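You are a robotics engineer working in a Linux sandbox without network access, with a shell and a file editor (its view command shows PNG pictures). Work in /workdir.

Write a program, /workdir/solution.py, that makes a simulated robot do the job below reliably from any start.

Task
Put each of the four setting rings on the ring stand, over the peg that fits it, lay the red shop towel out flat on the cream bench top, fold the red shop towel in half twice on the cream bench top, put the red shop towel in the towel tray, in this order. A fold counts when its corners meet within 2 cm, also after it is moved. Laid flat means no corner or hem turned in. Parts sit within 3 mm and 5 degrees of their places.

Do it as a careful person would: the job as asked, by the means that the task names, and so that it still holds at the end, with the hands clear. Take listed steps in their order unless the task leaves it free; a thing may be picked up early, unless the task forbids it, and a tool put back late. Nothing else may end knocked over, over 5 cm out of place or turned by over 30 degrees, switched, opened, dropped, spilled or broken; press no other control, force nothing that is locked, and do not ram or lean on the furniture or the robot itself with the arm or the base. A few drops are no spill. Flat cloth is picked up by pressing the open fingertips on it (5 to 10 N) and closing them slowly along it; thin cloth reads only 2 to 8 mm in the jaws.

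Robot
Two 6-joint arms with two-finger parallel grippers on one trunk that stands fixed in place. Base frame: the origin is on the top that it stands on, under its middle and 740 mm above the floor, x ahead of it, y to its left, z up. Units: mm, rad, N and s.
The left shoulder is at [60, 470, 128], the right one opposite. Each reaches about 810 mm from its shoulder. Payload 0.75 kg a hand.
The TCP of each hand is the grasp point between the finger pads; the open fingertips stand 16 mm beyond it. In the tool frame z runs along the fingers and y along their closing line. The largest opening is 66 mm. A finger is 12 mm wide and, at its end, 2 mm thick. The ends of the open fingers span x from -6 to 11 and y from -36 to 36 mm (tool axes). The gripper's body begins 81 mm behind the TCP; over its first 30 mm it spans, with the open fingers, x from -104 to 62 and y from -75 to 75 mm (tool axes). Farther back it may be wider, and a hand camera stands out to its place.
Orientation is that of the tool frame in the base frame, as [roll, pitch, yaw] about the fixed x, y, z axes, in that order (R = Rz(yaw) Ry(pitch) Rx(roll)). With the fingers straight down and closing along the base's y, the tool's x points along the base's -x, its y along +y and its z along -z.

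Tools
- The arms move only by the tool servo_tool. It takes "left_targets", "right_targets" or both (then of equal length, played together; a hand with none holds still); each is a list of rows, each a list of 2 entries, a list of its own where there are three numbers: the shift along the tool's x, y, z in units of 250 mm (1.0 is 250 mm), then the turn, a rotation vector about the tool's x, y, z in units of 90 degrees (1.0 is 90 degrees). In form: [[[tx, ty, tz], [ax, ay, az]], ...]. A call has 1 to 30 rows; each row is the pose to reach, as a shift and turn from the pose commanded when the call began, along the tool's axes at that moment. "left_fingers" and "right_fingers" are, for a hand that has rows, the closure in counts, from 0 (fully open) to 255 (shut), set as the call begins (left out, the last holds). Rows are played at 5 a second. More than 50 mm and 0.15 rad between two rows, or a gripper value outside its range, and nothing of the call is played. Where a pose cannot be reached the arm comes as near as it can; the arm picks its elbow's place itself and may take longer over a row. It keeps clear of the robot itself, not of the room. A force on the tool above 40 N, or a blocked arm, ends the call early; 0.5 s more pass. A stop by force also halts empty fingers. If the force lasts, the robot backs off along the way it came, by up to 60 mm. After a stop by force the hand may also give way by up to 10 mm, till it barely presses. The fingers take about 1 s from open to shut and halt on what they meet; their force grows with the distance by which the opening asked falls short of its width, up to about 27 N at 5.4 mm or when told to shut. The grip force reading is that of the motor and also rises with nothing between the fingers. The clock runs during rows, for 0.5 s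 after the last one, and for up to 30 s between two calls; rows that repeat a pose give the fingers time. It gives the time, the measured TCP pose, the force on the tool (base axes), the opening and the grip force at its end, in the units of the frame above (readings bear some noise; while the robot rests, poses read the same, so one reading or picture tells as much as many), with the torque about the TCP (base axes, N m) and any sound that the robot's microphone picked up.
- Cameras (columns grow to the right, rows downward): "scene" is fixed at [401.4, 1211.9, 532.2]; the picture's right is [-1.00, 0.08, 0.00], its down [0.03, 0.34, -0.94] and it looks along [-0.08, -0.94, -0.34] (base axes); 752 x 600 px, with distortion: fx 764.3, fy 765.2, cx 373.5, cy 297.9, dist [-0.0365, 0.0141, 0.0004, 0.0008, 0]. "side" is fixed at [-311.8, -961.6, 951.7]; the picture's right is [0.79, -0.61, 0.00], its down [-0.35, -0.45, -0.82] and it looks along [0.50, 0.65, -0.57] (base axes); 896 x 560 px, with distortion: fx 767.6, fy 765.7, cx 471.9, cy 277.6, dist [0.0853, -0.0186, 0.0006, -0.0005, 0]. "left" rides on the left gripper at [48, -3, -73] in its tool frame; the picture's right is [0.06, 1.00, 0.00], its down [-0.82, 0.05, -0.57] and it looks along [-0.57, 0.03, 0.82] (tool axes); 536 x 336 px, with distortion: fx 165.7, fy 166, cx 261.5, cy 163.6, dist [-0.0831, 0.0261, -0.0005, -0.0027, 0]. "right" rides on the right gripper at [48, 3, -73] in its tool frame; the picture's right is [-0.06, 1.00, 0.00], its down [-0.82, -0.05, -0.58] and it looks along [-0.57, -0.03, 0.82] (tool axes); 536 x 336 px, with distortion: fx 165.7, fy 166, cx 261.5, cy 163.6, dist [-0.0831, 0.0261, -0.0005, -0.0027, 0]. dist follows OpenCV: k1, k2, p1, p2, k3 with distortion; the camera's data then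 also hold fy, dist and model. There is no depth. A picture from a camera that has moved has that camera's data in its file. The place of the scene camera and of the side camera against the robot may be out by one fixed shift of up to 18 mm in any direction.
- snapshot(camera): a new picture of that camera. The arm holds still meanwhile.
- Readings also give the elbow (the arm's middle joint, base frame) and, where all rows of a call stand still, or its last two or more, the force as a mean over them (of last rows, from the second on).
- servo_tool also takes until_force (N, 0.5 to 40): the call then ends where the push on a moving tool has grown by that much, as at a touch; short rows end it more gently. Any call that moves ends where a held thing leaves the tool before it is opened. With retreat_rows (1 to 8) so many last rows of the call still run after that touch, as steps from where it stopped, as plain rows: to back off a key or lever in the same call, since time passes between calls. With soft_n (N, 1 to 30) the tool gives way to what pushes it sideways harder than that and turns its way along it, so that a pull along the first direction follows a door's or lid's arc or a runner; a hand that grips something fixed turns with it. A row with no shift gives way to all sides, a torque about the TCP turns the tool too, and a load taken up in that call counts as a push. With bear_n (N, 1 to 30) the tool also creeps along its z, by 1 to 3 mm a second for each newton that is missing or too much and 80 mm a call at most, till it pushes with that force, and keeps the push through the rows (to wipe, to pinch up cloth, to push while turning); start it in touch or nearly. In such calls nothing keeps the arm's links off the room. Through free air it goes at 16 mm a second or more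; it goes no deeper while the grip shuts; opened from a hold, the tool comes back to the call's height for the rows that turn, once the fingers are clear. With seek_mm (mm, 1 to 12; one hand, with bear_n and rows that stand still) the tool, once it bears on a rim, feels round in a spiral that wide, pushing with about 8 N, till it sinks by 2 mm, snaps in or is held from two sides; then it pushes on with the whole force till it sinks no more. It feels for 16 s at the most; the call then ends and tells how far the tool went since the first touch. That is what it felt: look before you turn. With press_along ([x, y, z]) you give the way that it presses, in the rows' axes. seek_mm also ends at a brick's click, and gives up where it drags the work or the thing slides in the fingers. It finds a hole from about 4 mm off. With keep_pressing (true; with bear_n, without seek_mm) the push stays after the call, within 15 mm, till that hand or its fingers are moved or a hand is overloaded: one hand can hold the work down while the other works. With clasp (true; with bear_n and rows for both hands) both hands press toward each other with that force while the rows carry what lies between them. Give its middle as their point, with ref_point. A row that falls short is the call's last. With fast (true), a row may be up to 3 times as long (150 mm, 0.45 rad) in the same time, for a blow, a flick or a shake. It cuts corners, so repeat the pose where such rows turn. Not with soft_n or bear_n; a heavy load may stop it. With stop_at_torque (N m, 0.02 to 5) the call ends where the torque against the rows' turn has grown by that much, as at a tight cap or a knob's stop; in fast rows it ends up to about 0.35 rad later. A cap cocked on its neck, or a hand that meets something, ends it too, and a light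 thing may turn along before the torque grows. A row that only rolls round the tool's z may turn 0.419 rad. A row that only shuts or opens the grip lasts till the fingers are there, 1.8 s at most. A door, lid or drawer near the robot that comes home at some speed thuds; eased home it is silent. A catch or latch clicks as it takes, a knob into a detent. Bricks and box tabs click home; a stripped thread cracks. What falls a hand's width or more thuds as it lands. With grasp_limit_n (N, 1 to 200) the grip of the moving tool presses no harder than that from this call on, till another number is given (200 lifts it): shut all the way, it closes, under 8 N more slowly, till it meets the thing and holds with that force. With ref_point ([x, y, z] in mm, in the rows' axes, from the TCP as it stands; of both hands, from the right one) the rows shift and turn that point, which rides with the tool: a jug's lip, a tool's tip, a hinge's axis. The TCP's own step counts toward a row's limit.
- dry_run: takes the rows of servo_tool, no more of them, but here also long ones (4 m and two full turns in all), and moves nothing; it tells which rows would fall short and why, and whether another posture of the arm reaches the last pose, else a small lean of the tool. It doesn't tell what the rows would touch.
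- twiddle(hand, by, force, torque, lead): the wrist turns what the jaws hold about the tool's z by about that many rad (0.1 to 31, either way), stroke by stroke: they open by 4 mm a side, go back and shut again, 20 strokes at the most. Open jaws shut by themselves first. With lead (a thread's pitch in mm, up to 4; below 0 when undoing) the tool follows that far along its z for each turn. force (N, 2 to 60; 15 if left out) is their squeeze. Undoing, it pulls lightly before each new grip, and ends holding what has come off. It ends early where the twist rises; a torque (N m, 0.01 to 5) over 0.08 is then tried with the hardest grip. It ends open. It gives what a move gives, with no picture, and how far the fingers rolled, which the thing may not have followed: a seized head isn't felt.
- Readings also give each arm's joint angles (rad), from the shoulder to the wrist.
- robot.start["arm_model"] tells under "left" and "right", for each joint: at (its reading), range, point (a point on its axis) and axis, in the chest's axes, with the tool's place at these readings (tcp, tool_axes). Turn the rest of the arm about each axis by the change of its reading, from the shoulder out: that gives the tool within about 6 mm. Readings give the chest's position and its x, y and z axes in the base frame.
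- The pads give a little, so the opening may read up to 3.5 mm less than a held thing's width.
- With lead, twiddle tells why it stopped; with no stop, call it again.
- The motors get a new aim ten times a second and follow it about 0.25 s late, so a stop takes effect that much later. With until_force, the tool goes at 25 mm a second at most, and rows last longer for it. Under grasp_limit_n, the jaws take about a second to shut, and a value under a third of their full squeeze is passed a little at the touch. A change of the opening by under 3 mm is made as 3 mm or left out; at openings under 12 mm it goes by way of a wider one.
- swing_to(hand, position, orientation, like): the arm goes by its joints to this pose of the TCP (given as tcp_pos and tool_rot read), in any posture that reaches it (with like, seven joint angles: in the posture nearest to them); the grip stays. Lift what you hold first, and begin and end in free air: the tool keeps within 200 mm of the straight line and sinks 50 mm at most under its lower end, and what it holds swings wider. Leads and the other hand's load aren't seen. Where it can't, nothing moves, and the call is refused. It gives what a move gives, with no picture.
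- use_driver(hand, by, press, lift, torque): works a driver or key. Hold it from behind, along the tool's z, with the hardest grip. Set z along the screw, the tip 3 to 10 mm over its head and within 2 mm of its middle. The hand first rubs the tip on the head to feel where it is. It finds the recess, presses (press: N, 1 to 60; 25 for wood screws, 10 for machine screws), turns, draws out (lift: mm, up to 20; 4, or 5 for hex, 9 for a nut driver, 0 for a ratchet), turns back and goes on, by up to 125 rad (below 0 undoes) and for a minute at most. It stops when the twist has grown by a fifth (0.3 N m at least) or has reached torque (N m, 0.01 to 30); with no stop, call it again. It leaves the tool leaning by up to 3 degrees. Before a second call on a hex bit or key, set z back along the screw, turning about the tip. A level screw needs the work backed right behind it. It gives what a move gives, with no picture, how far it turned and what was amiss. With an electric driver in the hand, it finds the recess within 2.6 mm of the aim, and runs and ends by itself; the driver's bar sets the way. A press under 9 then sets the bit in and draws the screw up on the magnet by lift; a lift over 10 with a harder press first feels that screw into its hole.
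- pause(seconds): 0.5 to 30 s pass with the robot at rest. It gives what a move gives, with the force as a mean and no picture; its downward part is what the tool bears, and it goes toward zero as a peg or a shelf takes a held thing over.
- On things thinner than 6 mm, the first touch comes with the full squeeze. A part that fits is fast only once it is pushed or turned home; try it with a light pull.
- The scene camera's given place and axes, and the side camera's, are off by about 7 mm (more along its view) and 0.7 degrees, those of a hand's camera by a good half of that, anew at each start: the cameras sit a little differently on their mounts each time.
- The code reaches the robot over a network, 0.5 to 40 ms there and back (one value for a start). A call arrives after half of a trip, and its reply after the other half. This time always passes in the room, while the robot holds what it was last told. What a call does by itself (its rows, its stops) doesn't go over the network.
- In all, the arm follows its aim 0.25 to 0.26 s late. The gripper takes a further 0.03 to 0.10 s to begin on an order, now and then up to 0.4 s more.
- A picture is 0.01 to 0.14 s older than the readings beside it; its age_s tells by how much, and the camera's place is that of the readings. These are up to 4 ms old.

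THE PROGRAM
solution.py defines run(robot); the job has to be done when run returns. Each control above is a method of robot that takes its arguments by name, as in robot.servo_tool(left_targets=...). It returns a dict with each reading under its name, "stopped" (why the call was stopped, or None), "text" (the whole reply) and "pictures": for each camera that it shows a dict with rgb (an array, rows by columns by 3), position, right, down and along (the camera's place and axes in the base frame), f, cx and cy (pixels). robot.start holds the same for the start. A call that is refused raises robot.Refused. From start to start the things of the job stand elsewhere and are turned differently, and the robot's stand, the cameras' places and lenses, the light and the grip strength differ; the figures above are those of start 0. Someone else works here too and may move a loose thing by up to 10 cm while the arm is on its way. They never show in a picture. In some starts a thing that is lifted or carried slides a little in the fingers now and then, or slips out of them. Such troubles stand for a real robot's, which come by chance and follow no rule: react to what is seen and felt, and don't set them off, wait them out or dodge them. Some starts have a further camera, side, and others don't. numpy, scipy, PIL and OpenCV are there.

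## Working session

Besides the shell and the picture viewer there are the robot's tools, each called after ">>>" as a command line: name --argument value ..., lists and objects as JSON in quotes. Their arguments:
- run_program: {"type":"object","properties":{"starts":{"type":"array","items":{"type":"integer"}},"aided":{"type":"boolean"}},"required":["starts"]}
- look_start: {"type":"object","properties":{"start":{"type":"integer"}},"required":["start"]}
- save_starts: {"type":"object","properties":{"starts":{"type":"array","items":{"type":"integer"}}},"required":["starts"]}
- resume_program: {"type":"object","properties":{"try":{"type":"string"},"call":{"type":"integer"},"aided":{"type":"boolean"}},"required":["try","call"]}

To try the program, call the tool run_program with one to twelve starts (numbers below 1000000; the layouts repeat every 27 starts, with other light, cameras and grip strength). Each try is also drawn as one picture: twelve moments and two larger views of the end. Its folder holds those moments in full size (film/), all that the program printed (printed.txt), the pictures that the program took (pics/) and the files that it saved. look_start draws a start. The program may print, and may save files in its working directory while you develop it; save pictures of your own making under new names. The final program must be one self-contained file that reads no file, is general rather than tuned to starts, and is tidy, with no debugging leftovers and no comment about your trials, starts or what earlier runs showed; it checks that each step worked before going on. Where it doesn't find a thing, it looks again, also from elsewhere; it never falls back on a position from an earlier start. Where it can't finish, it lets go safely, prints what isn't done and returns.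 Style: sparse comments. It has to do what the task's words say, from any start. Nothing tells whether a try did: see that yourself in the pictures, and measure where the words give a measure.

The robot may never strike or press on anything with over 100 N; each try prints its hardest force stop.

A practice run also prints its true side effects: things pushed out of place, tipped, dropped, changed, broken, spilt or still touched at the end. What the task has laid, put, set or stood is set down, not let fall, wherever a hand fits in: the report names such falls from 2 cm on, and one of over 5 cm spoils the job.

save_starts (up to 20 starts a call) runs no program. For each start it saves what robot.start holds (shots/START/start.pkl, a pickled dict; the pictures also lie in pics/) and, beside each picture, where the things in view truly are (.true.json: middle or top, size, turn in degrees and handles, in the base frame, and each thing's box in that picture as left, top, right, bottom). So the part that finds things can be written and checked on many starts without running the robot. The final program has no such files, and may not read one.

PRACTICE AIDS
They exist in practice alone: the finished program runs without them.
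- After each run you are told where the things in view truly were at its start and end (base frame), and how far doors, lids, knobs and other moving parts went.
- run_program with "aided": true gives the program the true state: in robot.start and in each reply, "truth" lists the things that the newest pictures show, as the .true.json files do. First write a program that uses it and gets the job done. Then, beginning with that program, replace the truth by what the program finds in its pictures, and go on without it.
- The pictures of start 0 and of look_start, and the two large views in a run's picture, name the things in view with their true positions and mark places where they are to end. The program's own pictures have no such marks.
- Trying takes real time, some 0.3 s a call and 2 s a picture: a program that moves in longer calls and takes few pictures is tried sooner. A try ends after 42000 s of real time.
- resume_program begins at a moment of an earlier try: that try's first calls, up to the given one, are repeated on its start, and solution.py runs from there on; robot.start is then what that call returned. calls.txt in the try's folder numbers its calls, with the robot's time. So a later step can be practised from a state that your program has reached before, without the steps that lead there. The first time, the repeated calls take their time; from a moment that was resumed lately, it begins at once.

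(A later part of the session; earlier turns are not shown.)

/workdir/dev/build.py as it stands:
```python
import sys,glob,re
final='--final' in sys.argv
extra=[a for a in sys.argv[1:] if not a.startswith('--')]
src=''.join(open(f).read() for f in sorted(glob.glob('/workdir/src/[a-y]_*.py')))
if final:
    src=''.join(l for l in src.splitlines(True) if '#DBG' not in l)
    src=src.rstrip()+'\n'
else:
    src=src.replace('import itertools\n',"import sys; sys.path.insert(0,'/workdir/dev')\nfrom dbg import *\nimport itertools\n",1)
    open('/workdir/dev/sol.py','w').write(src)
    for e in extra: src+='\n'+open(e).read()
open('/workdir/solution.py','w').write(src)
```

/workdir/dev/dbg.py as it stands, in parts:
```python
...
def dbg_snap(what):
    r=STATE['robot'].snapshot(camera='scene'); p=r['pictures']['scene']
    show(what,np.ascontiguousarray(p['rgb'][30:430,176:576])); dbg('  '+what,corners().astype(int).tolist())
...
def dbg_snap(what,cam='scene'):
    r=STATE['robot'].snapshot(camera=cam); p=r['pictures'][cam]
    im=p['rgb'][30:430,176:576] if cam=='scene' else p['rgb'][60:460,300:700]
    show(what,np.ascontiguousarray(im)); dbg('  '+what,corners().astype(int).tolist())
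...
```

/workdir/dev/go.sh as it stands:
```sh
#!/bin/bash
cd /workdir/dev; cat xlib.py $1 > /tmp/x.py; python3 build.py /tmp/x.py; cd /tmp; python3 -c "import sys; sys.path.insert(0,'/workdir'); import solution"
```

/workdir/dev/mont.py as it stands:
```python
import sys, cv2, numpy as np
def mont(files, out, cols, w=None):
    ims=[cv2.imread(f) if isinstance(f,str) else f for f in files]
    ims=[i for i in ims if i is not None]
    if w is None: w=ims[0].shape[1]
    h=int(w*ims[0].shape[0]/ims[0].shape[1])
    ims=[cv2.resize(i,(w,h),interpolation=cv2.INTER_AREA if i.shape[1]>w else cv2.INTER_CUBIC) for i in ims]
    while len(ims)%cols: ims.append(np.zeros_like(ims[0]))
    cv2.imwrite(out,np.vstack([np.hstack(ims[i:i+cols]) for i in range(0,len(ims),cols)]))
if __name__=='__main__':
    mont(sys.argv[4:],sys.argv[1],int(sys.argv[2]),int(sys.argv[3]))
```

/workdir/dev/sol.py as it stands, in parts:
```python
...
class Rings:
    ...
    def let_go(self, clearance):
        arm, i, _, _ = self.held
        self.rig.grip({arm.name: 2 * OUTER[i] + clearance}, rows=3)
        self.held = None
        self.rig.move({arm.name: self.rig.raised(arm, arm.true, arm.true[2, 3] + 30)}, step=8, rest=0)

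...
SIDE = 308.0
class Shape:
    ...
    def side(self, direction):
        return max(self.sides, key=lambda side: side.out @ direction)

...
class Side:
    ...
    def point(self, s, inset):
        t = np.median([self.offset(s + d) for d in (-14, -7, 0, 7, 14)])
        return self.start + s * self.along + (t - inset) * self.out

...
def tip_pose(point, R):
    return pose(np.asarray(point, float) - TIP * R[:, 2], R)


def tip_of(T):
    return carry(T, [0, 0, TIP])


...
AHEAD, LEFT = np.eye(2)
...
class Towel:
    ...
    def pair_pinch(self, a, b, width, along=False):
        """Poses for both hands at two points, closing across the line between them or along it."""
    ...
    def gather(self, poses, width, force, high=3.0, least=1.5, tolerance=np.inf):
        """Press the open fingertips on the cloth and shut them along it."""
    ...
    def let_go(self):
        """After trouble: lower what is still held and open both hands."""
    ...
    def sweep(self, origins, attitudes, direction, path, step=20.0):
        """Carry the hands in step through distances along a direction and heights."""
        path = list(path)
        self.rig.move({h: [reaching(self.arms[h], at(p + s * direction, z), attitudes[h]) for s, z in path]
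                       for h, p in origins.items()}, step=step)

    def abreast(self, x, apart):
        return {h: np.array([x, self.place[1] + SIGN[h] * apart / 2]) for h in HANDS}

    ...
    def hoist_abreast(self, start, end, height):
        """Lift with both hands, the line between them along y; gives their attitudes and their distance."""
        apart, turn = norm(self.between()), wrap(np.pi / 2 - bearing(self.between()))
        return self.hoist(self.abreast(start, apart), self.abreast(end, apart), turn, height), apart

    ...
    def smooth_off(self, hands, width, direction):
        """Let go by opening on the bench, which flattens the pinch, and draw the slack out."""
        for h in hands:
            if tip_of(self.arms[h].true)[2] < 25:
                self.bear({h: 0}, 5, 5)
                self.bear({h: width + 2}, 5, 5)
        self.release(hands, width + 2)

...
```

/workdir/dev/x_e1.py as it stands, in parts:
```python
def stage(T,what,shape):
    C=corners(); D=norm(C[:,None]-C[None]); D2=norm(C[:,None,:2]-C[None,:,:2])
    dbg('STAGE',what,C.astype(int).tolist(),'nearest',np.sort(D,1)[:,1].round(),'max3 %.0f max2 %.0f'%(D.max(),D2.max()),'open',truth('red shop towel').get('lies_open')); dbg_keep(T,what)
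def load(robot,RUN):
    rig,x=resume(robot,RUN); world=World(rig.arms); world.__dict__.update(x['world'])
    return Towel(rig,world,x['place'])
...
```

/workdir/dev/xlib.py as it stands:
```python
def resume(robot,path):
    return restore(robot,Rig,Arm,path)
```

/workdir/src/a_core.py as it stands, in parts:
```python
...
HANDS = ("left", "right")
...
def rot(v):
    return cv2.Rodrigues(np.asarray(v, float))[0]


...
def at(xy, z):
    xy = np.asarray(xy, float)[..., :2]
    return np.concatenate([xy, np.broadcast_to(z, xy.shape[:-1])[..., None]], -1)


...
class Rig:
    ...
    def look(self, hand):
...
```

```bash
cd /workdir; for d in 040_start18 041_start22; do grep -v creep runs/$d/log.txt | cut -c1-230; done; mkdir -p /tmp/q; python3 dev/mont.py /tmp/m.png 6 300 runs/040_start18/0*.png runs/041_start22/0*.png
```

```text
[0 0s] begin 02:35:02 /workdir/runs/040_start18
[397 617s] shape area 1.01 len [302, 307, 310, 308] bow [2, 5, 6, 4] corners [[106, -113], [413, -118], [416, 192], [107, 190]] | true [[112, 185, 4], [108, -117, 1], [421, -122, 1], [421, 191, 1]] 0.98 11.00
[397 617s]   hem [ 413.41 -117.91] length 310.21 bow 6.10 out [ 1.   -0.01] 304.69 True
[408 633s]   pressed left at [371. 178.] err [ 1.3 -1.8  1.6] closing 1.3 lean 0.00 F 10.80 w 43.70
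[408 633s]   pressed right at [ 369. -107.] err [1.9 1.  1.2] closing -1.9 lean 0.00 F 10.21 w 44.00
[409 639s]   shut left at [371. 178.] err [-0.2 -1.4  1.2] closing -0.2 lean 0.00 F 9.60 w 2.60
[409 639s]   shut right at [ 369. -107.] err [1.9 1.6 1.1] closing -1.9 lean 0.00 F 9.65 w 2.20
[411 641s]   hoist 0.01 [0. 0.]
[413 646s]   hang3 [[73, 188, 40], [76, -122, 42], [96, -120, 265], [97, 189, 263]]
[415 653s]   laid3 [[229, 188, 3], [232, -126, 1], [513, -120, 1], [500, 173, 1]]
[428 673s] shape area 0.94 len [260, 312, 301, 305] bow [3, 3, 5, 9] corners [[225, 190], [234, -122], [536, -111], [486, 190]] | true [[228, 187, 3], [236, -127, 1], [542, -113, 4], [490, 169, 1]] 0.89 29.00
[428 673s] STAGE laid [[228, 187, 3], [236, -127, 1], [542, -113, 4], [490, 169, 1]] nearest [263. 306. 287. 263.] max3 434 max2 434 open 0.89
[428 673s] checkpoint 428 02:37:13
[428 673s]   hem [ 535.83 -111.25] length 305.27 bow 9.62 out [0.99 0.16] 291.21 True
[439 688s]   pressed left at [450. 175.] err [ 1.9 -2.7  2. ] closing 1.4 lean 0.00 F 8.21 w 43.70
[439 688s]   pressed right at [ 499. -100.] err [-1.9 -0.   1. ] closing 1.9 lean 0.10 F 9.29 w 44.00
[440 692s]   shut left at [450. 175.] err [ 1.5 -0.2  2.1] closing 1.4 lean 0.00 F 9.64 w 2.20
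[440 692s]   shut right at [ 499. -100.] err [0.  1.3 1.1] closing -0.2 lean 0.10 F 8.88 w 2.20
[442 694s]   hoist -0.17 [0. 0.]
[444 700s]   hang3 [[99, 209, 83], [78, -92, 49], [107, -121, 277], [117, 177, 255]]
[446 707s]   laid3 [[270, 219, 3], [230, -91, 1], [489, -116, 10], [487, 154, 1]]
[459 723s] shape area 0.83 len [230, 311, 257, 301] bow [5, 3, 2, 10] corners [[270, 220], [231, -89], [487, -118], [498, 184]] | true [[273, 219, 3], [233, -93, 1], [477, -118, 1], [476, 152, 1]] 0.79 28.00
[459 723s] STAGE laid [[273, 219, 3], [233, -93, 1], [477, -118, 1], [476, 152, 1]] nearest [214. 245. 245. 214.] max3 394 max2 394 open 0.79
[459 723s] checkpoint 459 02:39:11
[459 723s]   hem [ 487.24 -118.07] length 301.99 bow 10.27 out [ 1.   -0.03] 286.17 True
[470 738s]   pressed left at [452. 179.] err [ 2.2 -2.2  1.1] closing 2.3 lean 0.00 F 9.73 w 43.70
[470 738s]   pressed right at [ 446. -103.] err [2.  2.  1.8] closing -2.0 lean 0.00 F 7.10 w 43.70
[471 744s]   shut left at [452. 179.] err [ 2.2 -1.7  1. ] closing 2.3 lean 0.00 F 10.04 w 3.00
[471 744s]   shut right at [ 446. -103.] err [ 3.7 -1.1  2.2] closing -3.7 lean 0.00 F 9.39 w 4.80
[473 746s] CRASH Traceback (most recent call last):
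  File "solution.py", line 1869, in run
    try: run0(robot)
         ~~~~^^^^^^^
  File "solution.py", line 1876, in run0
    try: d=T.lay_by_hem(poses,out,44,inset); shape=T.look(T.place+[100 if d[0]>0 else -25,0])
           ~~~~~~~~~~~~^^^^^^^^^^^^^^^^^^^^
  File "solution.py", line 1761, in lay_by_hem
    self.gather(poses, width, 8)
    ~~~~~~~~~~~^^^^^^^^^^^^^^^^^
  File "solution.py", line 1575, in gather
    rig.get_in_step(h, shifted(poses[h], 14 * UP))
    ~~~~~~~~~~~~~~~^^^^^^^^^^^^^^^^^^^^^^^^^^^^^^^
  File "solution.py", line 377, in get_in_step
    raise Trouble(self.stopped)
<run_path>.Trouble: stopped (right hand): the held thing left the tool; the commanded pose is now the measured one

[0 0s] begin 02:53:22 /workdir/runs/041_start22
[357 556s] shape area 0.52 len [157, 308, 152, 304] bow [4, 6, 2, 2] corners [[225, 190], [225, -119], [378, -117], [382, 188]] | true [[227, 190, 7], [231, -122, 9], [234, -121, 1], [239, 193, 5]] 0.50 17.00
[368 572s]   pressed left at [361.  35.] err [ 1.2 -1.6  2.6] closing -1.6 lean 0.10 F 12.46 w 50.10
[368 572s]   pressed right at [233.  36.] err [2.4 5.4 3.1] closing -5.4 lean 0.20 F 9.01 w 50.30
[379 585s]   pressed left at [361.  35.] err [0.2 0.3 2.8] closing 0.3 lean 0.10 F 12.37 w 50.10
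[379 585s]   pressed right at [233.  36.] err [-1.4 -0.7  3.1] closing 0.7 lean 0.20 F 9.43 w 50.20
[380 588s]   shut left at [361.  35.] err [-0.6 -0.7  2.7] closing -0.7 lean 0.10 F 13.06 w 4.20
[380 588s]   shut right at [233.  36.] err [-1.   1.2  2.7] closing -1.2 lean 0.20 F 11.33 w 2.50
[389 599s] shape area 0.51 len [158, 284, 156, 309] bow [6, 7, 3, 5] corners [[203, 165], [229, -118], [385, -112], [358, 197]] | true [[205, 165, 8], [234, -120, 9], [237, -121, 1], [214, 172, 6]] 0.49 15.00
[400 615s]   pressed left at [360.  40.] err [ 2.8 -5.3  3. ] closing -5.5 lean 0.10 F 10.45 w 54.10
[400 615s]   pressed right at [234.  28.] err [2.7 4.6 3.6] closing -4.3 lean 0.20 F 11.06 w 54.10
[411 628s]   pressed left at [360.  40.] err [-0.4  2.3  2.8] closing 2.3 lean 0.10 F 12.72 w 54.00
[411 628s]   pressed right at [234.  28.] err [-0.7  0.1  2.9] closing -0.2 lean 0.20 F 12.73 w 54.10
[422 641s]   pressed left at [360.  40.] err [-0.7 -0.3  2.9] closing -0.2 lean 0.10 F 13.37 w 53.80
[422 641s]   pressed right at [234.  28.] err [ 0.8 -0.5  3.2] closing 0.6 lean 0.20 F 10.93 w 54.10
[423 647s]   shut left at [360.  40.] err [-0.3 -1.1  2.6] closing -1.1 lean 0.10 F 13.12 w 7.30
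[423 647s]   shut right at [234.  28.] err [ 2.2 -0.5  2.9] closing 0.7 lean 0.20 F 11.96 w 10.90
[433 666s] shape area 0.31 len [130, 166, 172, 161] bow [2, 25, 27, 7] corners [[419, 41], [253, 57], [238, -115], [397, -88]] | true [[251, 50, 4], [221, 9, 1], [267, 69, 3], [295, 80, 13]] 0.31 29.00
[433 666s] STAGE fold2 [[251, 50, 4], [221, 9, 1], [267, 69, 3], [295, 80, 13]] nearest [25. 51. 25. 32.] max3 103 max2 103 open 0.31
[433 666s] checkpoint 433 02:57:42
[440 681s]   pressed right at [320. -99.] err [0.9 0.5 2.9] closing 0.7 lean 0.12 F 10.20 w 41.70
[441 684s]   shut right at [320. -99.] err [2.6 2.8 1.6] closing 2.5 lean 0.12 F 9.94 w 2.10
[443 688s] CRASH Traceback (most recent call last):
  File "solution.py", line 1869, in run
    try: run0(robot)
         ~~~~^^^^^^^
  File "solution.py", line 1882, in run0
    shape=T.stow(shape); stage(T,'tray',shape)
  File "solution.py", line 1845, in stow
    self.gather({hand: tip_pose(tip_of(T), tilt)}, 42, 7, high=5, least=3.0)
    ~~~~~~~~~~~^^^^^^^^^^^^^^^^^^^^^^^^^^^^^^^^^^^^^^^^^^^^^^^^^^^^^^^^^^^^^
  File "solution.py", line 1573, in gather
    raise Missed("the fingers didn't catch the towel")
<run_path>.Missed: the fingers didn't catch the towel
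```

View /tmp/m.png

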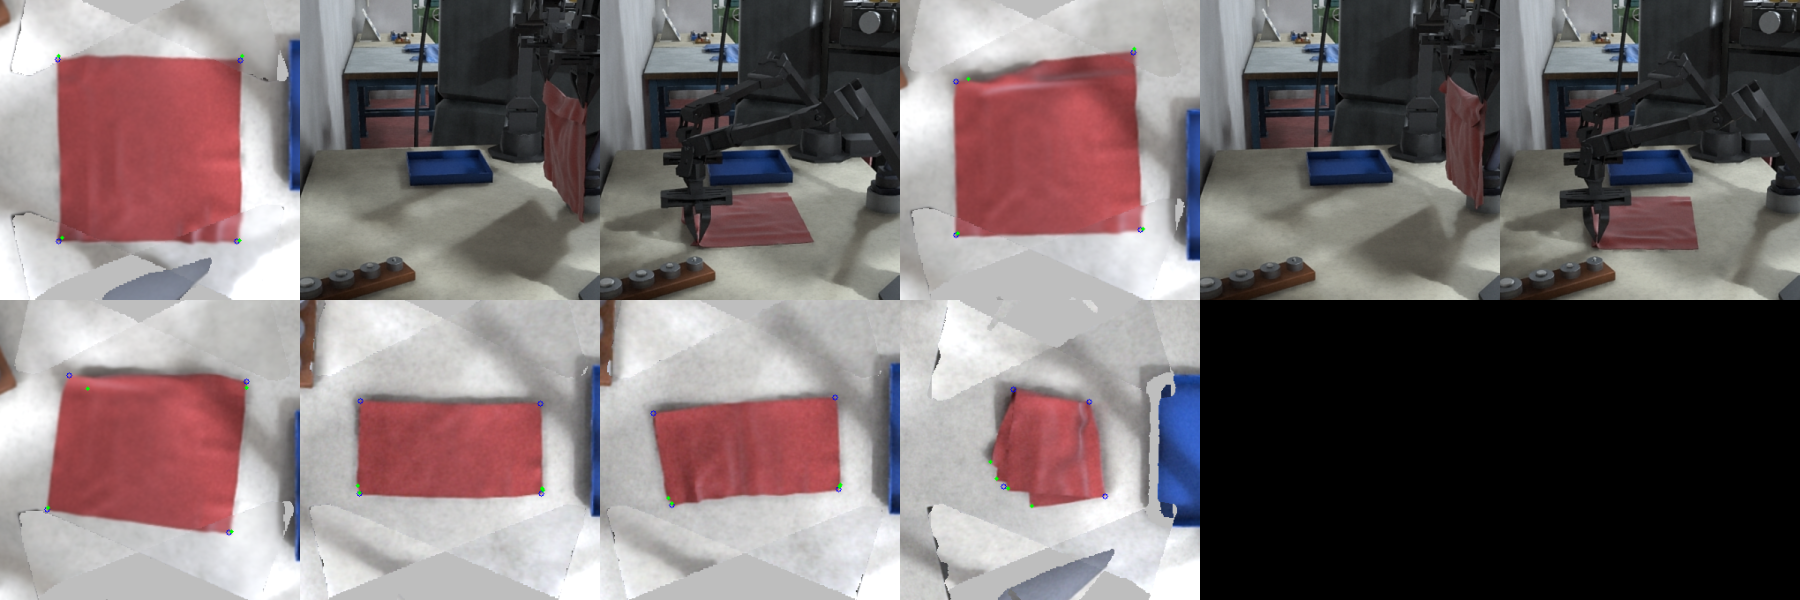

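```bash
cd /workdir && for r in 015 016 017 018; do echo == $r; grep -v "creep\|^left\|checkpoint" runs/${r}_start10/log.txt | cut -c1-200 | head -14; done; cat dev/x_c12.py | cut -c1-250; sed -n '/def pinch3/,/^def [a-z]*(/p' dev/xlib_old.py | cut -c1-220
```

```text
== 015
[191 295s] op 30 F 7 tilt -2 | 1.96 1.86 1.79 z 17.76 tq 0.21 | w 0.00 0.00 dt 2.10 ff 25.60 moved 4.64 open 0.93 17.00
[205 316s] op 30 F 7 tilt 0 | -0.00 -0.63 -0.34 z 17.24 tq -0.33 | w 2.60 2.30 dt 6.40 ff 4.00 moved 6.44 open 0.88 18.00
[217 330s] op 30 F 7 tilt 2 | -1.85 -1.96 -1.85 z 17.62 tq -0.24 | w 0.00 0.00 dt 2.50 ff 25.30 moved -9.74 open 0.91 16.00
[231 348s] op 60 F 7 tilt -2 | 1.72 1.04 1.15 z 17.76 tq 0.17 | w 2.30 2.30 dt 2.70 ff 13.50 moved 37.42 open 0.79 26.00
[245 366s] op 60 F 7 tilt 0 | -0.20 0.04 0.21 z 17.69 tq -0.32 | w 3.00 3.00 dt 3.10 ff 33.20 moved 3.45 open 0.75 27.00
[259 387s] op 60 F 7 tilt 2 | -1.72 -2.18 -1.66 z 18.12 tq -0.53 | w 2.30 2.30 dt 6.30 ff 5.40 moved -4.25 open 0.76 26.00
[273 409s] op 40 F 14 tilt -2 | 2.12 2.53 2.53 z 19.05 tq 0.46 | w 3.60 1.70 dt 6.30 ff 6.50 moved -0.07 open 0.79 29.00
[287 426s] op 40 F 14 tilt 0 | 0.01 -0.86 -0.97 z 17.65 tq -0.43 | w 6.60 2.00 dt 2.30 ff 19.60 moved 4.77 open 0.80 23.00
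[299 440s] op 40 F 14 tilt 2 | -1.94 -1.57 -1.52 z 17.94 tq -0.36 | w 0.00 0.00 dt 2.10 ff 26.00 moved -4.03 open 0.81 23.00
== 016
[193 299s] op 40 out 6 tilt 0 | -0.62 off -0.78 z 17.92 | w 2.00 2.00 dt 2.10 ff 33.30 33.60 moved 0.07 open 0.92 16.00
[207 317s] op 40 out 6 tilt 2 | 1.90 off -0.67 z 16.97 | w 3.00 2.30 dt 6.30 ff 12.80 10.60 moved -8.46 open 0.94 16.00
[221 333s] op 40 out 6 tilt 4 | 3.36 off -1.57 z 18.89 | w 0.00 0.00 dt 2.70 ff 24.30 24.80 moved 0.33 open 0.94 17.00
[235 348s] op 40 out 6 tilt 7 | 7.10 off -0.64 z 18.97 | w 3.30 1.70 dt 2.10 ff 32.90 33.10 moved -1.39 open 0.93 16.00
[249 361s] op 30 out 6 tilt 2 | 2.46 off -0.01 z 16.91 | w 7.90 2.30 dt 1.90 ff 33.10 33.50 moved -32.96 open 0.94 16.00
[263 375s] op 30 out 6 tilt 5 | 5.53 off 1.59 z 17.67 | w 3.00 1.30 dt 1.90 ff 33.10 33.00 moved -2.80 open 0.96 15.00
[278 398s] op 50 out 10 tilt 2 | 1.68 off -0.40 z 16.39 | w 3.00 2.00 dt 6.30 ff 11.90 9.10 moved -11.69 open 0.96 15.00
[292 412s] op 50 out 10 tilt 4 | 3.95 off -0.69 z 17.05 | w 7.90 2.00 dt 2.10 ff 33.20 33.00 moved -21.25 open 0.94 13.00
[306 425s] op 34 out 6 tilt 3 | 3.06 off 1.49 z 16.66 | w 1.70 1.70 dt 1.90 ff 32.80 33.10 moved -16.20 open 0.95 13.00
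[320 442s] op 34 out 6 tilt 3 | 2.43 off -2.41 z 17.60 | w 0.00 0.00 dt 2.10 ff 23.70 23.60 moved 0.10 open 0.95 13.00
== 017
[194 300s] 50 tilt 2.85 [ 0.37 15.9   1.5   0.41  8.    1.6   1.59  9.41] | w 2.00 2.00 dt 2.10 ff 32.50 33.70 moved -10.71 sink -4.45 open 0.92 17.00
[206 313s] 84 tilt 3.11 [ 0.45 10.    1.5   0.45 10.2   1.5   1.43 11.68] | w 2.30 2.30 dt 2.20 ff 33.20 32.80 moved -9.65 sink -7.83 open 0.96 15.00
[218 328s] 118 tilt 1.81 [ 0.37 14.7   1.5   0.36  9.6   1.5   1.59  8.22] | w 2.00 2.00 dt 2.20 ff 33.50 32.60 moved -13.65 sink -21.99 open 0.94 16.00
[230 346s] 152 tilt 2.06 [1.69 8.2  1.5  1.74 8.5  1.5  1.6  8.55] | w 2.30 2.30 dt 6.30 ff 13.60 13.70 moved -1.93 sink -24.10 open 0.94 22.00
[242 365s] 186 tilt -7.64 [2.92 5.4  1.5  3.11 8.7  1.5  2.8  7.37] | w 0.00 0.00 dt 1.90 ff 22.80 22.80 moved -6.42 sink 6.76 open 0.95 17.00
[254 384s] 50 tilt 2.90 [ 1.8   8.    1.6   1.8   9.1   1.5   2.01 13.12] | w 2.60 2.60 dt 3.70 ff 7.50 7.50 moved -84.81 sink -4.34 open 0.77 41.00
[266 399s] 84 tilt 2.74 [ 2.14  7.    1.6   2.11 11.1   1.5   2.12  8.15] | w 14.50 3.30 dt 3.30 ff 3.10 33.30 moved 0.15 sink -0.97 open 0.77 48.00
[278 414s] 118 tilt 4.40 [ 3.5   2.6   1.5   1.98 14.3   1.6   2.3  11.21] | w 9.20 2.60 dt 3.90 ff 3.70 13.90 moved -1.95 sink 1.47 open 0.76 45.00
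[290 430s] 152 tilt 2.11 [ 1.31 20.8   2.    1.56  7.4   1.5   1.94  9.14] | w 1.70 1.70 dt 4.40 ff 8.20 7.60 moved 0.18 sink 3.47 open 0.75 37.00
[302 444s] 186 tilt 2.03 [ 1.63 13.5   1.5   1.97  6.    1.5   1.46 11.6 ] | w 0.00 0.00 dt 4.00 ff 3.90 3.90 moved 4.35 sink 1.20 open 0.75 38.00
== 018
[127 184s] towel [[258, 3, 5], [428, -209, 0], [458, -25, 3], [431, 210, 2]] open 0.39 top 26.00
[130 186s] towel [[254, 30, 4], [535, -10, 1], [453, 83, 1], [438, 208, 1]] open 0.40 top 39.00
[133 187s] towel [[254, 30, 4], [535, -10, 1], [453, 83, 1], [434, 212, 1]] open 0.40 top 40.00
[136 189s] towel [[254, 30, 4], [535, -10, 1], [453, 83, 1], [434, 212, 1]] open 0.40 top 40.00
[140 191s] towel [[254, 30, 4], [535, -10, 1], [453, 83, 1], [434, 212, 1]] open 0.40 top 40.00
def run(robot):
    rig,_=restore(robot,Rig,Arm,'011_start10/ck_125'); 
    for a in rig.arms.values(): a.read(robot.start); a.forget_command()
    def pic(n):
        for h in HANDS: v=rig.look(h); show(n+h,cv2.resize(v.rgb[40:260,151:371],None,fx=2,fy=2,interpolation=cv2.INTER_CUBIC))
        tw()
    pic('a'); rig.grip({h:30 for h in HANDS}); pic('b'); rig.move({h:shifted(rig.arms[h].true,[0,0,30]) for h in HANDS}); pic('c')
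    rig.move({h:shifted(rig.arms[h].true,[0,0,70]) for h in HANDS}); pic('d'); snap('scene'); rig.grip({h:66 for h in HANDS}); pic('e')
def pinch3(rig,S,force=7,tilt=0.05):
    """S: hand -> (edge point, inward direction, inner, outer)"""
    T={};H={};W={};M={}
    for h,(e,n,inner,outer) in S.items():
        a=rig.arms[h]; M[h]=e+n*(inner-outer)/2; W[h]=inner+outer; H[h]=near_heading(a,e,bearing(across(n)))
        y=attitude(H[h])[:2,1]; T[h]=tip_pose(a,at(M[h],0),H[h],roll=-tilt*np.sign(y@n))
    rig.travel({h:shifted(T[h],[0,0,55]) for h in S},floor=110,widths=W); rig.move({h:shifted(T[h],[0,0,20]) for h in S},step=15); rig.move({h:shifted(T[h],[0,0,8]) for h in S},step=6)
    rig.grip(W,rows=6,bear_n=force)
    for h in S: dbg('pressed',h,carry(rig.arms[h].true,[0,0,TIP])-at(M[h],0),rig.arms[h].force, 'tips z',carry(rig.arms[h].true,[[0,W[h]/2,TIP],[0,-W[h]/2,TIP]])[:,2],'y.n',T[h][:2,1]@S[h][1])
    rig.grip({h:0 for h in S},rows=6,bear_n=force)
    for h in S: dbg('shut',h,carry(rig.arms[h].true,[0,0,TIP])-at(M[h],0),'w',rig.arms[h].width)
    return M,H
def pics(rig,name,hands=HANDS):
```

```bash
cd /workdir && for r in 022 023 024 025 026 027 028 029 030 031 032 033; do echo == $r $(tail -c 1500 runs/${r}_start10/solution.py | grep -o "resume(robot,[^)]*)" | tail -1); grep -v "creep\|^left\|checkpoint" runs/${r}_start10/log.txt | cut -c1-170 | grep -i "meet\| w \|width\|shut" | head -9; done
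```

```text
== 022 resume(robot,'013_start10/ck_181')
[187 296s] shut left [ 2.21 -0.92  1.53] w 1.70
[187 296s] shut right [-0.12  0.15  0.98] w 2.00
== 023 resume(robot,'013_start10/ck_181')
[187 295s] shut left [ 1.82 -1.8   1.12] w 2.00
[187 295s] shut right [2.08 0.31 1.08] w 2.00
[198 305s] meet 0-1 [-31.  -2.   4.] 3-2 [-18.  -6.   4.] max all 311.47
[200 307s] meet 0-1 [-38.   2.  13.] 3-2 [-24.  -5.  11.] max all 304.54
[205 314s] meet 0-1 [-12.  -1.  21.] 3-2 [-18.  -4.  10.] max all 306.65
== 024 resume(robot,'023_start10/ck_205')
[205 314s] meet 0-1 [-12.  -1.  21.] 3-2 [-18.  -4.  10.] max all 306.65
[211 325s] meet 0-1 [-6.  0. 19.] 3-2 [-18.  -5.  10.] max all 307.57
[218 340s] meet 0-1 [-7.  0. 19.] 3-2 [-17.  -5.  10.] max all 309.58
[223 351s] shut left [ 1.48 -2.14  2.74] w 2.00
[224 351s] meet 0-1 [-6.  1. 19.] 3-2 [-17. -13.  12.] max all 304.53
[227 355s] meet 0-1 [-7.  1. 20.] 3-2 [-112.  -86.   48.] max all 230.97
[230 358s] meet 0-1 [-3.  1. 18.] 3-2 [-120. -101.   13.] max all 181.93
[232 360s] meet 0-1 [-4.  2. 19.] 3-2 [-123.  -93.   13.] max all 177.59
[237 368s] meet 0-1 [-4.  2. 18.] 3-2 [-127.  -86.   13.] max all 177.29
== 025 resume(robot,'024_start10/ck_218')
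[218 340s] meet 0-1 [-7.  0. 19.] 3-2 [-17.  -5.  10.] max all 309.58
[225 354s] meet 0-1 [-8.  0. 20.] 3-2 [-17.  -5.  10.] max all 309.62
[227 356s] meet 0-1 [-7.  0. 16.] 3-2 [-17.  -5.   9.] max all 309.53
[229 357s] meet 0-1 [-6. -1. 16.] 3-2 [-17.  -6.   9.] max all 310.29
[231 358s] meet 0-1 [-7.  0. 16.] 3-2 [-16.  -6.   9.] max all 308.60
[233 359s] meet 0-1 [-6. -1. 15.] 3-2 [-16.  -7.   9.] max all 309.90
[235 361s] meet 0-1 [-6.  0. 19.] 3-2 [-16.  -7.  10.] max all 309.40
[246 380s] meet 0-1 [-6.  0. 19.] 3-2 [-13.  -7.   1.] max all 304.49
[249 383s] meet 0-1 [-6.  0. 19.] 3-2 [-14.  -7.  10.] max all 306.78
== 026 resume(robot,'013_start10/ck_181')
[191 302s] shut left [ 0.32 -1.02  1.71] w 0.00
[191 302s] shut right [0.17 2.34 1.15] w 0.00
== 027 resume(robot,'013_start10/ck_181')
[191 306s] (0.5, 14, 40, 7, None) F 8.85 w 2.60 dx held [  1.   0. -16.  18.] top 17.00 after [ 1.  0. -2.  0.] 17.00 0.91
[200 321s] (0.3, 14, 66, 7, None) F 9.97 w 3.30 dx held [ 10.  -4. -28.  34.] top 20.00 after [ 10.  -4. -24.   0.] 18.00 0.88
[209 336s] (0.7, 14, 26, 7, 5) F 8.61 w 14.90 dx held [  1.   0. -14.  -7.] top 16.00 after [ 1.  1. -4. -8.] 16.00 0.89
[218 351s] (0.5, 80, 40, 7, None) F 8.07 w 2.60 dx held [  3.  -1. -32.  14.] top 33.00 after [  3.   1. -10.  -5.] 21.00 0.89
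[227 364s] (0.3, 80, 40, 10, 5) F 9.76 w 7.30 dx held [ 0. -1. -1. 15.] top 22.00 after [ -1.  -3.  -3. -12.] 15.00 0.90
[236 379s] (0.7, 80, 66, 10, None) F 12.26 w 2.60 dx held [  2.   2. -28.  18.] top 30.00 after [ 2.  3.  1. 13.] 16.00 0.88
[245 394s] (0.5, 150, 30, 12, None) F 12.62 w 2.00 dx held [  5. -10. -24.  22.] top 21.00 after [  5.  -7. -18.   8.] 17.00 0.83
[254 409s] (0.3, 150, 40, 4, None) F 5.95 w 2.60 dx held [-8.  1.  2. -1.] top 18.00 after [-6.  2.  4. -3.] 18.00 0.84
== 028 resume(robot,'013_start10/ck_181')
[191 306s] shut left [ 0.99 -2.99  1.57] w 2.60
[191 306s] shut right [-0.21  2.74  1.03] w 2.30
[197 310s] meet 0-1 [  5. -10. -11.] 3-2 [-4.  3.  7.] max all 316.06
[199 314s] meet 0-1 [-12. -27.  -7.] 3-2 [-1.  7.  0.] max all 314.57
[206 323s] meet 0-1 [-12. -27.  -7.] 3-2 [-1.  6.  0.] max all 313.64
[212 337s] shut right [-0.53  2.53  1.57] w 3.30
== 029 resume(robot,'028_start10/ck_197')
[199 312s] meet 0-1 [  5. -10. -11.] 3-2 [-8.  4.  6.] max all 316.11
[201 315s] meet 0-1 [-27.  -5.  -1.] 3-2 [-2.  2.  0.] max all 315.03
[203 318s] meet 0-1 [-18.  -1.  -2.] 3-2 [-1.  3.  1.] max all 317.13
[209 327s] meet 0-1 [-18.  -1.  -3.] 3-2 [-2.  2.  1.] max all 316.10
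[215 344s] shut right [1.71 2.83 1.45] w 2.30
== 030 resume(robot,'029_start10/ck_209')
[219 348s] right (0.5, 14, 44, 7) F 8.65 w 4.00 du held [ 25.58  22.58 -18.59 -20.59] top 22.00 after [ -1.    -1.   -11.69  -8.79] 17.00 0.50
[228 363s] right (0.25, 14, 44, 12) F 12.34 w 6.30 du held [ 34.65  26.84  -6.75 -11.57] top 21.00 after [-2.88 -3.76 -5.81 -9.63] 18.00 0.48
[240 388s] left (0.75, 14, 60, 12) F 14.74 w 9.60 du held [ 10.56  10.56 -28.01 -28.14] top 22.00 after [9.56 8.57 0.8  0.8 ] 19.00 0.49
[249 400s] left (0.38, 45, 50, 12) F 12.96 w 3.00 du held [ 22.12  12.1  -17.84 -17.84] top 36.00 after [ 4.95 -4.08  9.74  9.74] 19.00 0.49
[258 411s] left (0.62, 75, 50, 12) F 12.76 w 8.20 du held [ 15.  15. -19. -19.] top 28.00 after [11. 12.  3.  2.] 20.00 0.48
[267 423s] left (0.5, 75, 66, 16) F 14.70 w 3.00 du held [ 17.07  16.07 -23.43 -25.38] top 46.00 after [ 5.07  5.08 13.73 11.78] 38.00 0.45
[276 434s] left (0.2, 14, 60, 7) F 10.06 w 8.20 du held [ 34.61  32.29 -18.49 -17.35] top 31.00 after [  6.03   0.4  -18.49 -17.35] 31.00 0.45
[285 450s] left (0.8, 14, 44, 16) F 15.88 w 4.00 du held [  6.72   6.61 -18.57 -27.47] top 25.00 after [ 6.72  6.61  2.06 -6.88] 19.00 0.47
== 031 resume(robot,'013_start10/ck_181')
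[191 308s] shut left [-0.97 -3.03  1.58] w 4.60
[191 308s] shut right [0.12 2.4  1.21] w 3.60
[195 315s] meet 0-1 [ 10. -16.   7.] 3-2 [-5. -4.  5.] max all 320.68
[197 319s] meet 0-1 [ 6. -9. -5.] 3-2 [-1. -5.  2.] max all 322.18
[201 328s] meet 0-1 [ 5. -9. -5.] 3-2 [-1. -5.  2.] max all 321.18
[212 356s] shut left [ 5.05 -1.52  2.69] w 4.60
[212 356s] shut right [2.01 3.17 1.79] w 0.70
== 032 resume(robot,'031_start10/ck_201')
[212 354s] shut right [6.99 5.09 2.48] w 4.00
[212 354s] shut left [ 3.97 -7.7   2.15] w 4.00
== 033 resume(robot,'032_start10/ck_228')
[233 390s] shut right [0.97 1.93 2.05] w 4.30
```

```bash
cd /workdir && sed -n '1,/^def run0/p' dev/x_e1.py | head -n -1 >> dev/xlib.py && cat > dev/x_e2.py <<'E'
def lay(T,shape,d,mode,ear,inset,W,tilt=0.0):
    hem=shape.side(d*AHEAD)
    for k in range(3):
        poses=T.pair_pinch(hem.point(ear,inset),hem.point(hem.length-ear,inset),W,along=mode=='along')
        poses={h:tip_pose(tip_of(P),rot(tilt*at(hem.along,0))@P[:3,:3]) for h,P in poses.items()}
        try: T.gather(poses,W,8,least=1.2); break
        except Missed: dbg('MISS'); shape=T.look(shape.centre); hem=shape.side(d*AHEAD)
    else: return shape
    direction=d*AHEAD
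    start,end=(90.0,490.0) if d>0 else (490.0,115.0)
    length,travel=SIDE-inset-15,abs(end-start)
    attitudes,apart=T.hoist_abreast(start,end,length+40)
    dbg_snap('hang3')
    path=[(5,length+10),(50,length-20),(110,length-55),(travel-20,22),(travel,9)]
    T.sweep(T.abreast(start,apart),attitudes,direction,path)
    T.smooth_off(HANDS,W,direction)
    shape=T.look(T.place+[80 if d>0 else -25,0]); stage(T,'laid %s ear %d inset %d W %d'%(mode,ear,inset,W),shape)
    return shape
def run0(robot):
    T=load(robot,'039_start18/ck_394'); shape=T.look(np.array([266.,35])); d=1
    for v in (('across',30,13,36,0.06),('across',30,13,36,0.06),('across',20,23,38),('across',20,23,38),('along',32,12,32),('along',32,12,32)):
        try: shape=lay(T,shape,d,*v)
        except Trouble as t: dbg('TROUBLE',t); T.let_go(); shape=T.look(T.place)
        d=-d
E
dev/go.sh x_e2.py
```

```text
(no output)
```

>>> resume_program --try "039_start18" --call 394 --aided true

```text
start 18: the program ran to its end; ended at 1042 s after 263 calls; force stops 0; side effects: none; picture: runs/042_start18/film.png
truly, at the start (base frame, mm): ring stand middle [573.0, 352.0, 21.0], turned 25.0 degrees; tiny setting ring middle [565.0, -458.0, 8.0], turned 111.0 degrees; small setting ring middle [625.0, -298.0, 8.0], turned -117.0 degrees; middle setting ring middle [292.0, -130.0, 8.0], turned 80.0 degrees; large setting ring middle [575.0, 195.0, 8.0], turned 143.0 degrees; red shop towel middle [279.0, 414.0, 19.0], its own corners [[271.0, 399.0, 1.0], [239.0, 345.0, 12.0], [203.0, 372.0, 10.0], [316.0, 544.0, 1.0]], 22% lying open; cream bench top top [335.0, 30.0, 0.0], turned -90.0 degrees; towel tray top [320.0, -320.0, 4.0], turned -90.0 degrees; towel tray middle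 [320.0, -320.0, 15.0], turned -90.0 degrees
truly, at the end (base frame, mm): ring stand middle [577.0, 351.0, 21.0], turned 25.0 degrees; tiny setting ring middle [494.0, 312.0, 28.0], turned -145.0 degrees; small setting ring middle [540.0, 334.0, 28.0], turned -30.0 degrees; middle setting ring middle [593.0, 359.0, 28.0], turned 143.0 degrees; large setting ring middle [653.0, 387.0, 28.0], turned -153.0 degrees; red shop towel middle [411.0, 140.0, 10.0], its own corners [[365.0, 187.0, 27.0], [359.0, 80.0, 24.0], [445.0, -25.0, 1.0], [512.0, 271.0, 1.0]], 35% lying open; cream bench top top [335.0, 30.0, 0.0], turned -90.0 degrees; towel tray top [320.0, -320.0, 4.0], turned -90.0 degrees; towel tray middle [320.0, -320.0, 15.0], turned -90.0 degrees
```

```bash
cd /workdir; for d in 042_start18; do grep -v "creep\|pressed\|checkpoint\|shape area" runs/$d/log.txt | cut -c1-200; done; python3 dev/mont.py /tmp/m.png 6 300 runs/042_start18/0*.png
```

```text
[0 0s] begin 03:09:00 /workdir/runs/042_start18
[409 635s]   shut left at [404. 162.] err [-2.  -0.8  1.8] closing -2.1 lean 0.12 F 9.91 w 2.20
[409 635s]   shut right at [401. -88.] err [ 1.6 -0.7  1.3] closing -1.5 lean 0.12 F 9.02 w 2.20
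[411 637s]   hoist 0.01 [0.  0.3]
[413 643s]   hang3 [[63, 194, 41], [69, -113, 33], [100, -112, 312], [94, 158, 342]]
[427 666s] STAGE laid across ear 30 inset 13 W 36 [[207, 185, 3], [211, -128, 1], [515, -122, 5], [518, 186, 1]] nearest [311. 304. 304. 308.] max3 439 max2 439 open 0.98
[439 684s]   shut left at [217. 160.] err [-1.1 -1.   2.2] closing -1.0 lean 0.12 F 8.97 w 2.20
[439 684s]   shut right at [222. -93.] err [1.1 1.3 2.7] closing -1.3 lean 0.12 F 9.31 w 1.90
[441 685s]   hoist -0.02 [0.  0.3]
[443 691s]   hang3 [[488, 165, 338], [490, -122, 317], [516, -83, 4], [526, 180, 38]]
[457 714s] STAGE laid across ear 30 inset 13 W 36 [[99, 169, 19], [105, -128, 6], [416, -116, 2], [404, 196, 1]] nearest [297. 297. 311. 307.] max3 441 max2 441 open 0.99
[469 735s]   shut left at [376. 175.] err [ 0.8 -2.3  1.1] closing 0.7 lean 0.00 F 9.55 w 1.90
[469 735s]   shut right at [387. -99.] err [0.1 2.3 0.6] closing -0.2 lean 0.00 F 9.55 w 3.00
[471 736s]   hoist -0.03 [0. 0.]
[473 742s]   hang3 [[77, 193, 47], [68, -111, 40], [89, -119, 309], [106, 181, 300]]
[487 764s] STAGE laid across ear 20 inset 23 W 38 [[229, 192, 12], [228, -119, 7], [522, -122, 3], [535, 185, 1]] nearest [306. 294. 294. 306.] max3 432 max2 432 open 0.98
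[499 786s]   shut left at [246. 183.] err [-0.1 -1.3  1.4] closing -0.1 lean 0.00 F 9.80 w 3.00
[499 786s]   shut right at [248. -99.] err [2.7 6.2 1.8] closing -2.7 lean 0.00 F 9.58 w 2.60
[501 788s]   hoist -0.00 [0. 0.]
[503 794s]   hang3 [[480, 176, 299], [482, -109, 295], [489, -112, 38], [465, 188, 52]]
[520 817s] STAGE laid across ear 20 inset 23 W 38 [[67, 179, 11], [76, -122, 1], [380, -121, 1], [371, 189, 1]] nearest [301. 301. 304. 304.] max3 434 max2 434 open 0.97
[532 838s]   shut left at [357. 156.] err [ 0.3 -2.2  1.5] closing -2.2 lean 0.00 F 9.71 w 1.90
[532 838s]   shut right at [366. -86.] err [ 2.3 -0.5  1.1] closing -0.6 lean 0.00 F 9.18 w 0.00
[535 842s] MISS
[553 873s]   shut left at [368. 168.] err [ 0.7 -2.2  1.1] closing -2.2 lean 0.00 F 9.89 w 2.60
[553 873s]   shut right at [366. -88.] err [3.7 2.7 0.9] closing 2.8 lean 0.00 F 9.28 w 0.00
[556 878s] MISS
[574 909s]   shut left at [375. 161.] err [ 4.6 -4.2  1.4] closing -4.1 lean 0.00 F 9.58 w 2.20
[574 909s]   shut right at [371. -85.] err [2.  0.2 1. ] closing 0.2 lean 0.00 F 9.83 w 4.10
[576 911s] TROUBLE stopped (right hand): the held thing left the tool; the commanded pose is now the measured one
[600 945s]   shut left at [ 93. 167.] err [-0.  -0.2  2. ] closing -0.2 lean 0.00 F 10.33 w 0.00
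[600 945s]   shut right at [ 96. -74.] err [0.1 0.5 2.7] closing 0.5 lean 0.10 F 9.43 w 0.00
[603 950s] MISS
[621 980s]   shut left at [ 84. 176.] err [ 0.5 -1.6  2. ] closing -1.6 lean 0.00 F 10.08 w 4.10
[621 980s]   shut right at [ 94. -72.] err [0.4 1.8 2.5] closing 1.8 lean 0.10 F 9.89 w 0.00
[624 984s] MISS
[642 1015s]   shut left at [ 75. 176.] err [-0.8 -0.3  2. ] closing -0.3 lean 0.00 F 10.15 w 3.70
[642 1015s]   shut right at [ 84. -85.] err [-0.1  5.3  2.8] closing 5.3 lean 0.20 F 10.61 w 2.20
[644 1017s]   hoist -0.03 [0. 0.]
[646 1024s]   hang3 [[479, 163, 308], [506, -101, 305], [545, -104, 51], [528, 202, 64]]
[647 1027s] STRAYED left [ -628.   209. -1055.     1.   851.  -627.] q [0.75 0.28 1.15 0.05 1.68 0.75] F [ 2.2 -1.6  1.5]
[647 1027s] STRAYED right [ -556.   237. -1094.    -6.   836.  -553.] q [ 0.88  0.5   0.84 -0.02  1.76  0.88] F [1.1 2.2 1.1]
[647 1027s] TROUBLE stopped in row 10 (right hand): the held thing left the tool; the commanded pose is now the measured one
```

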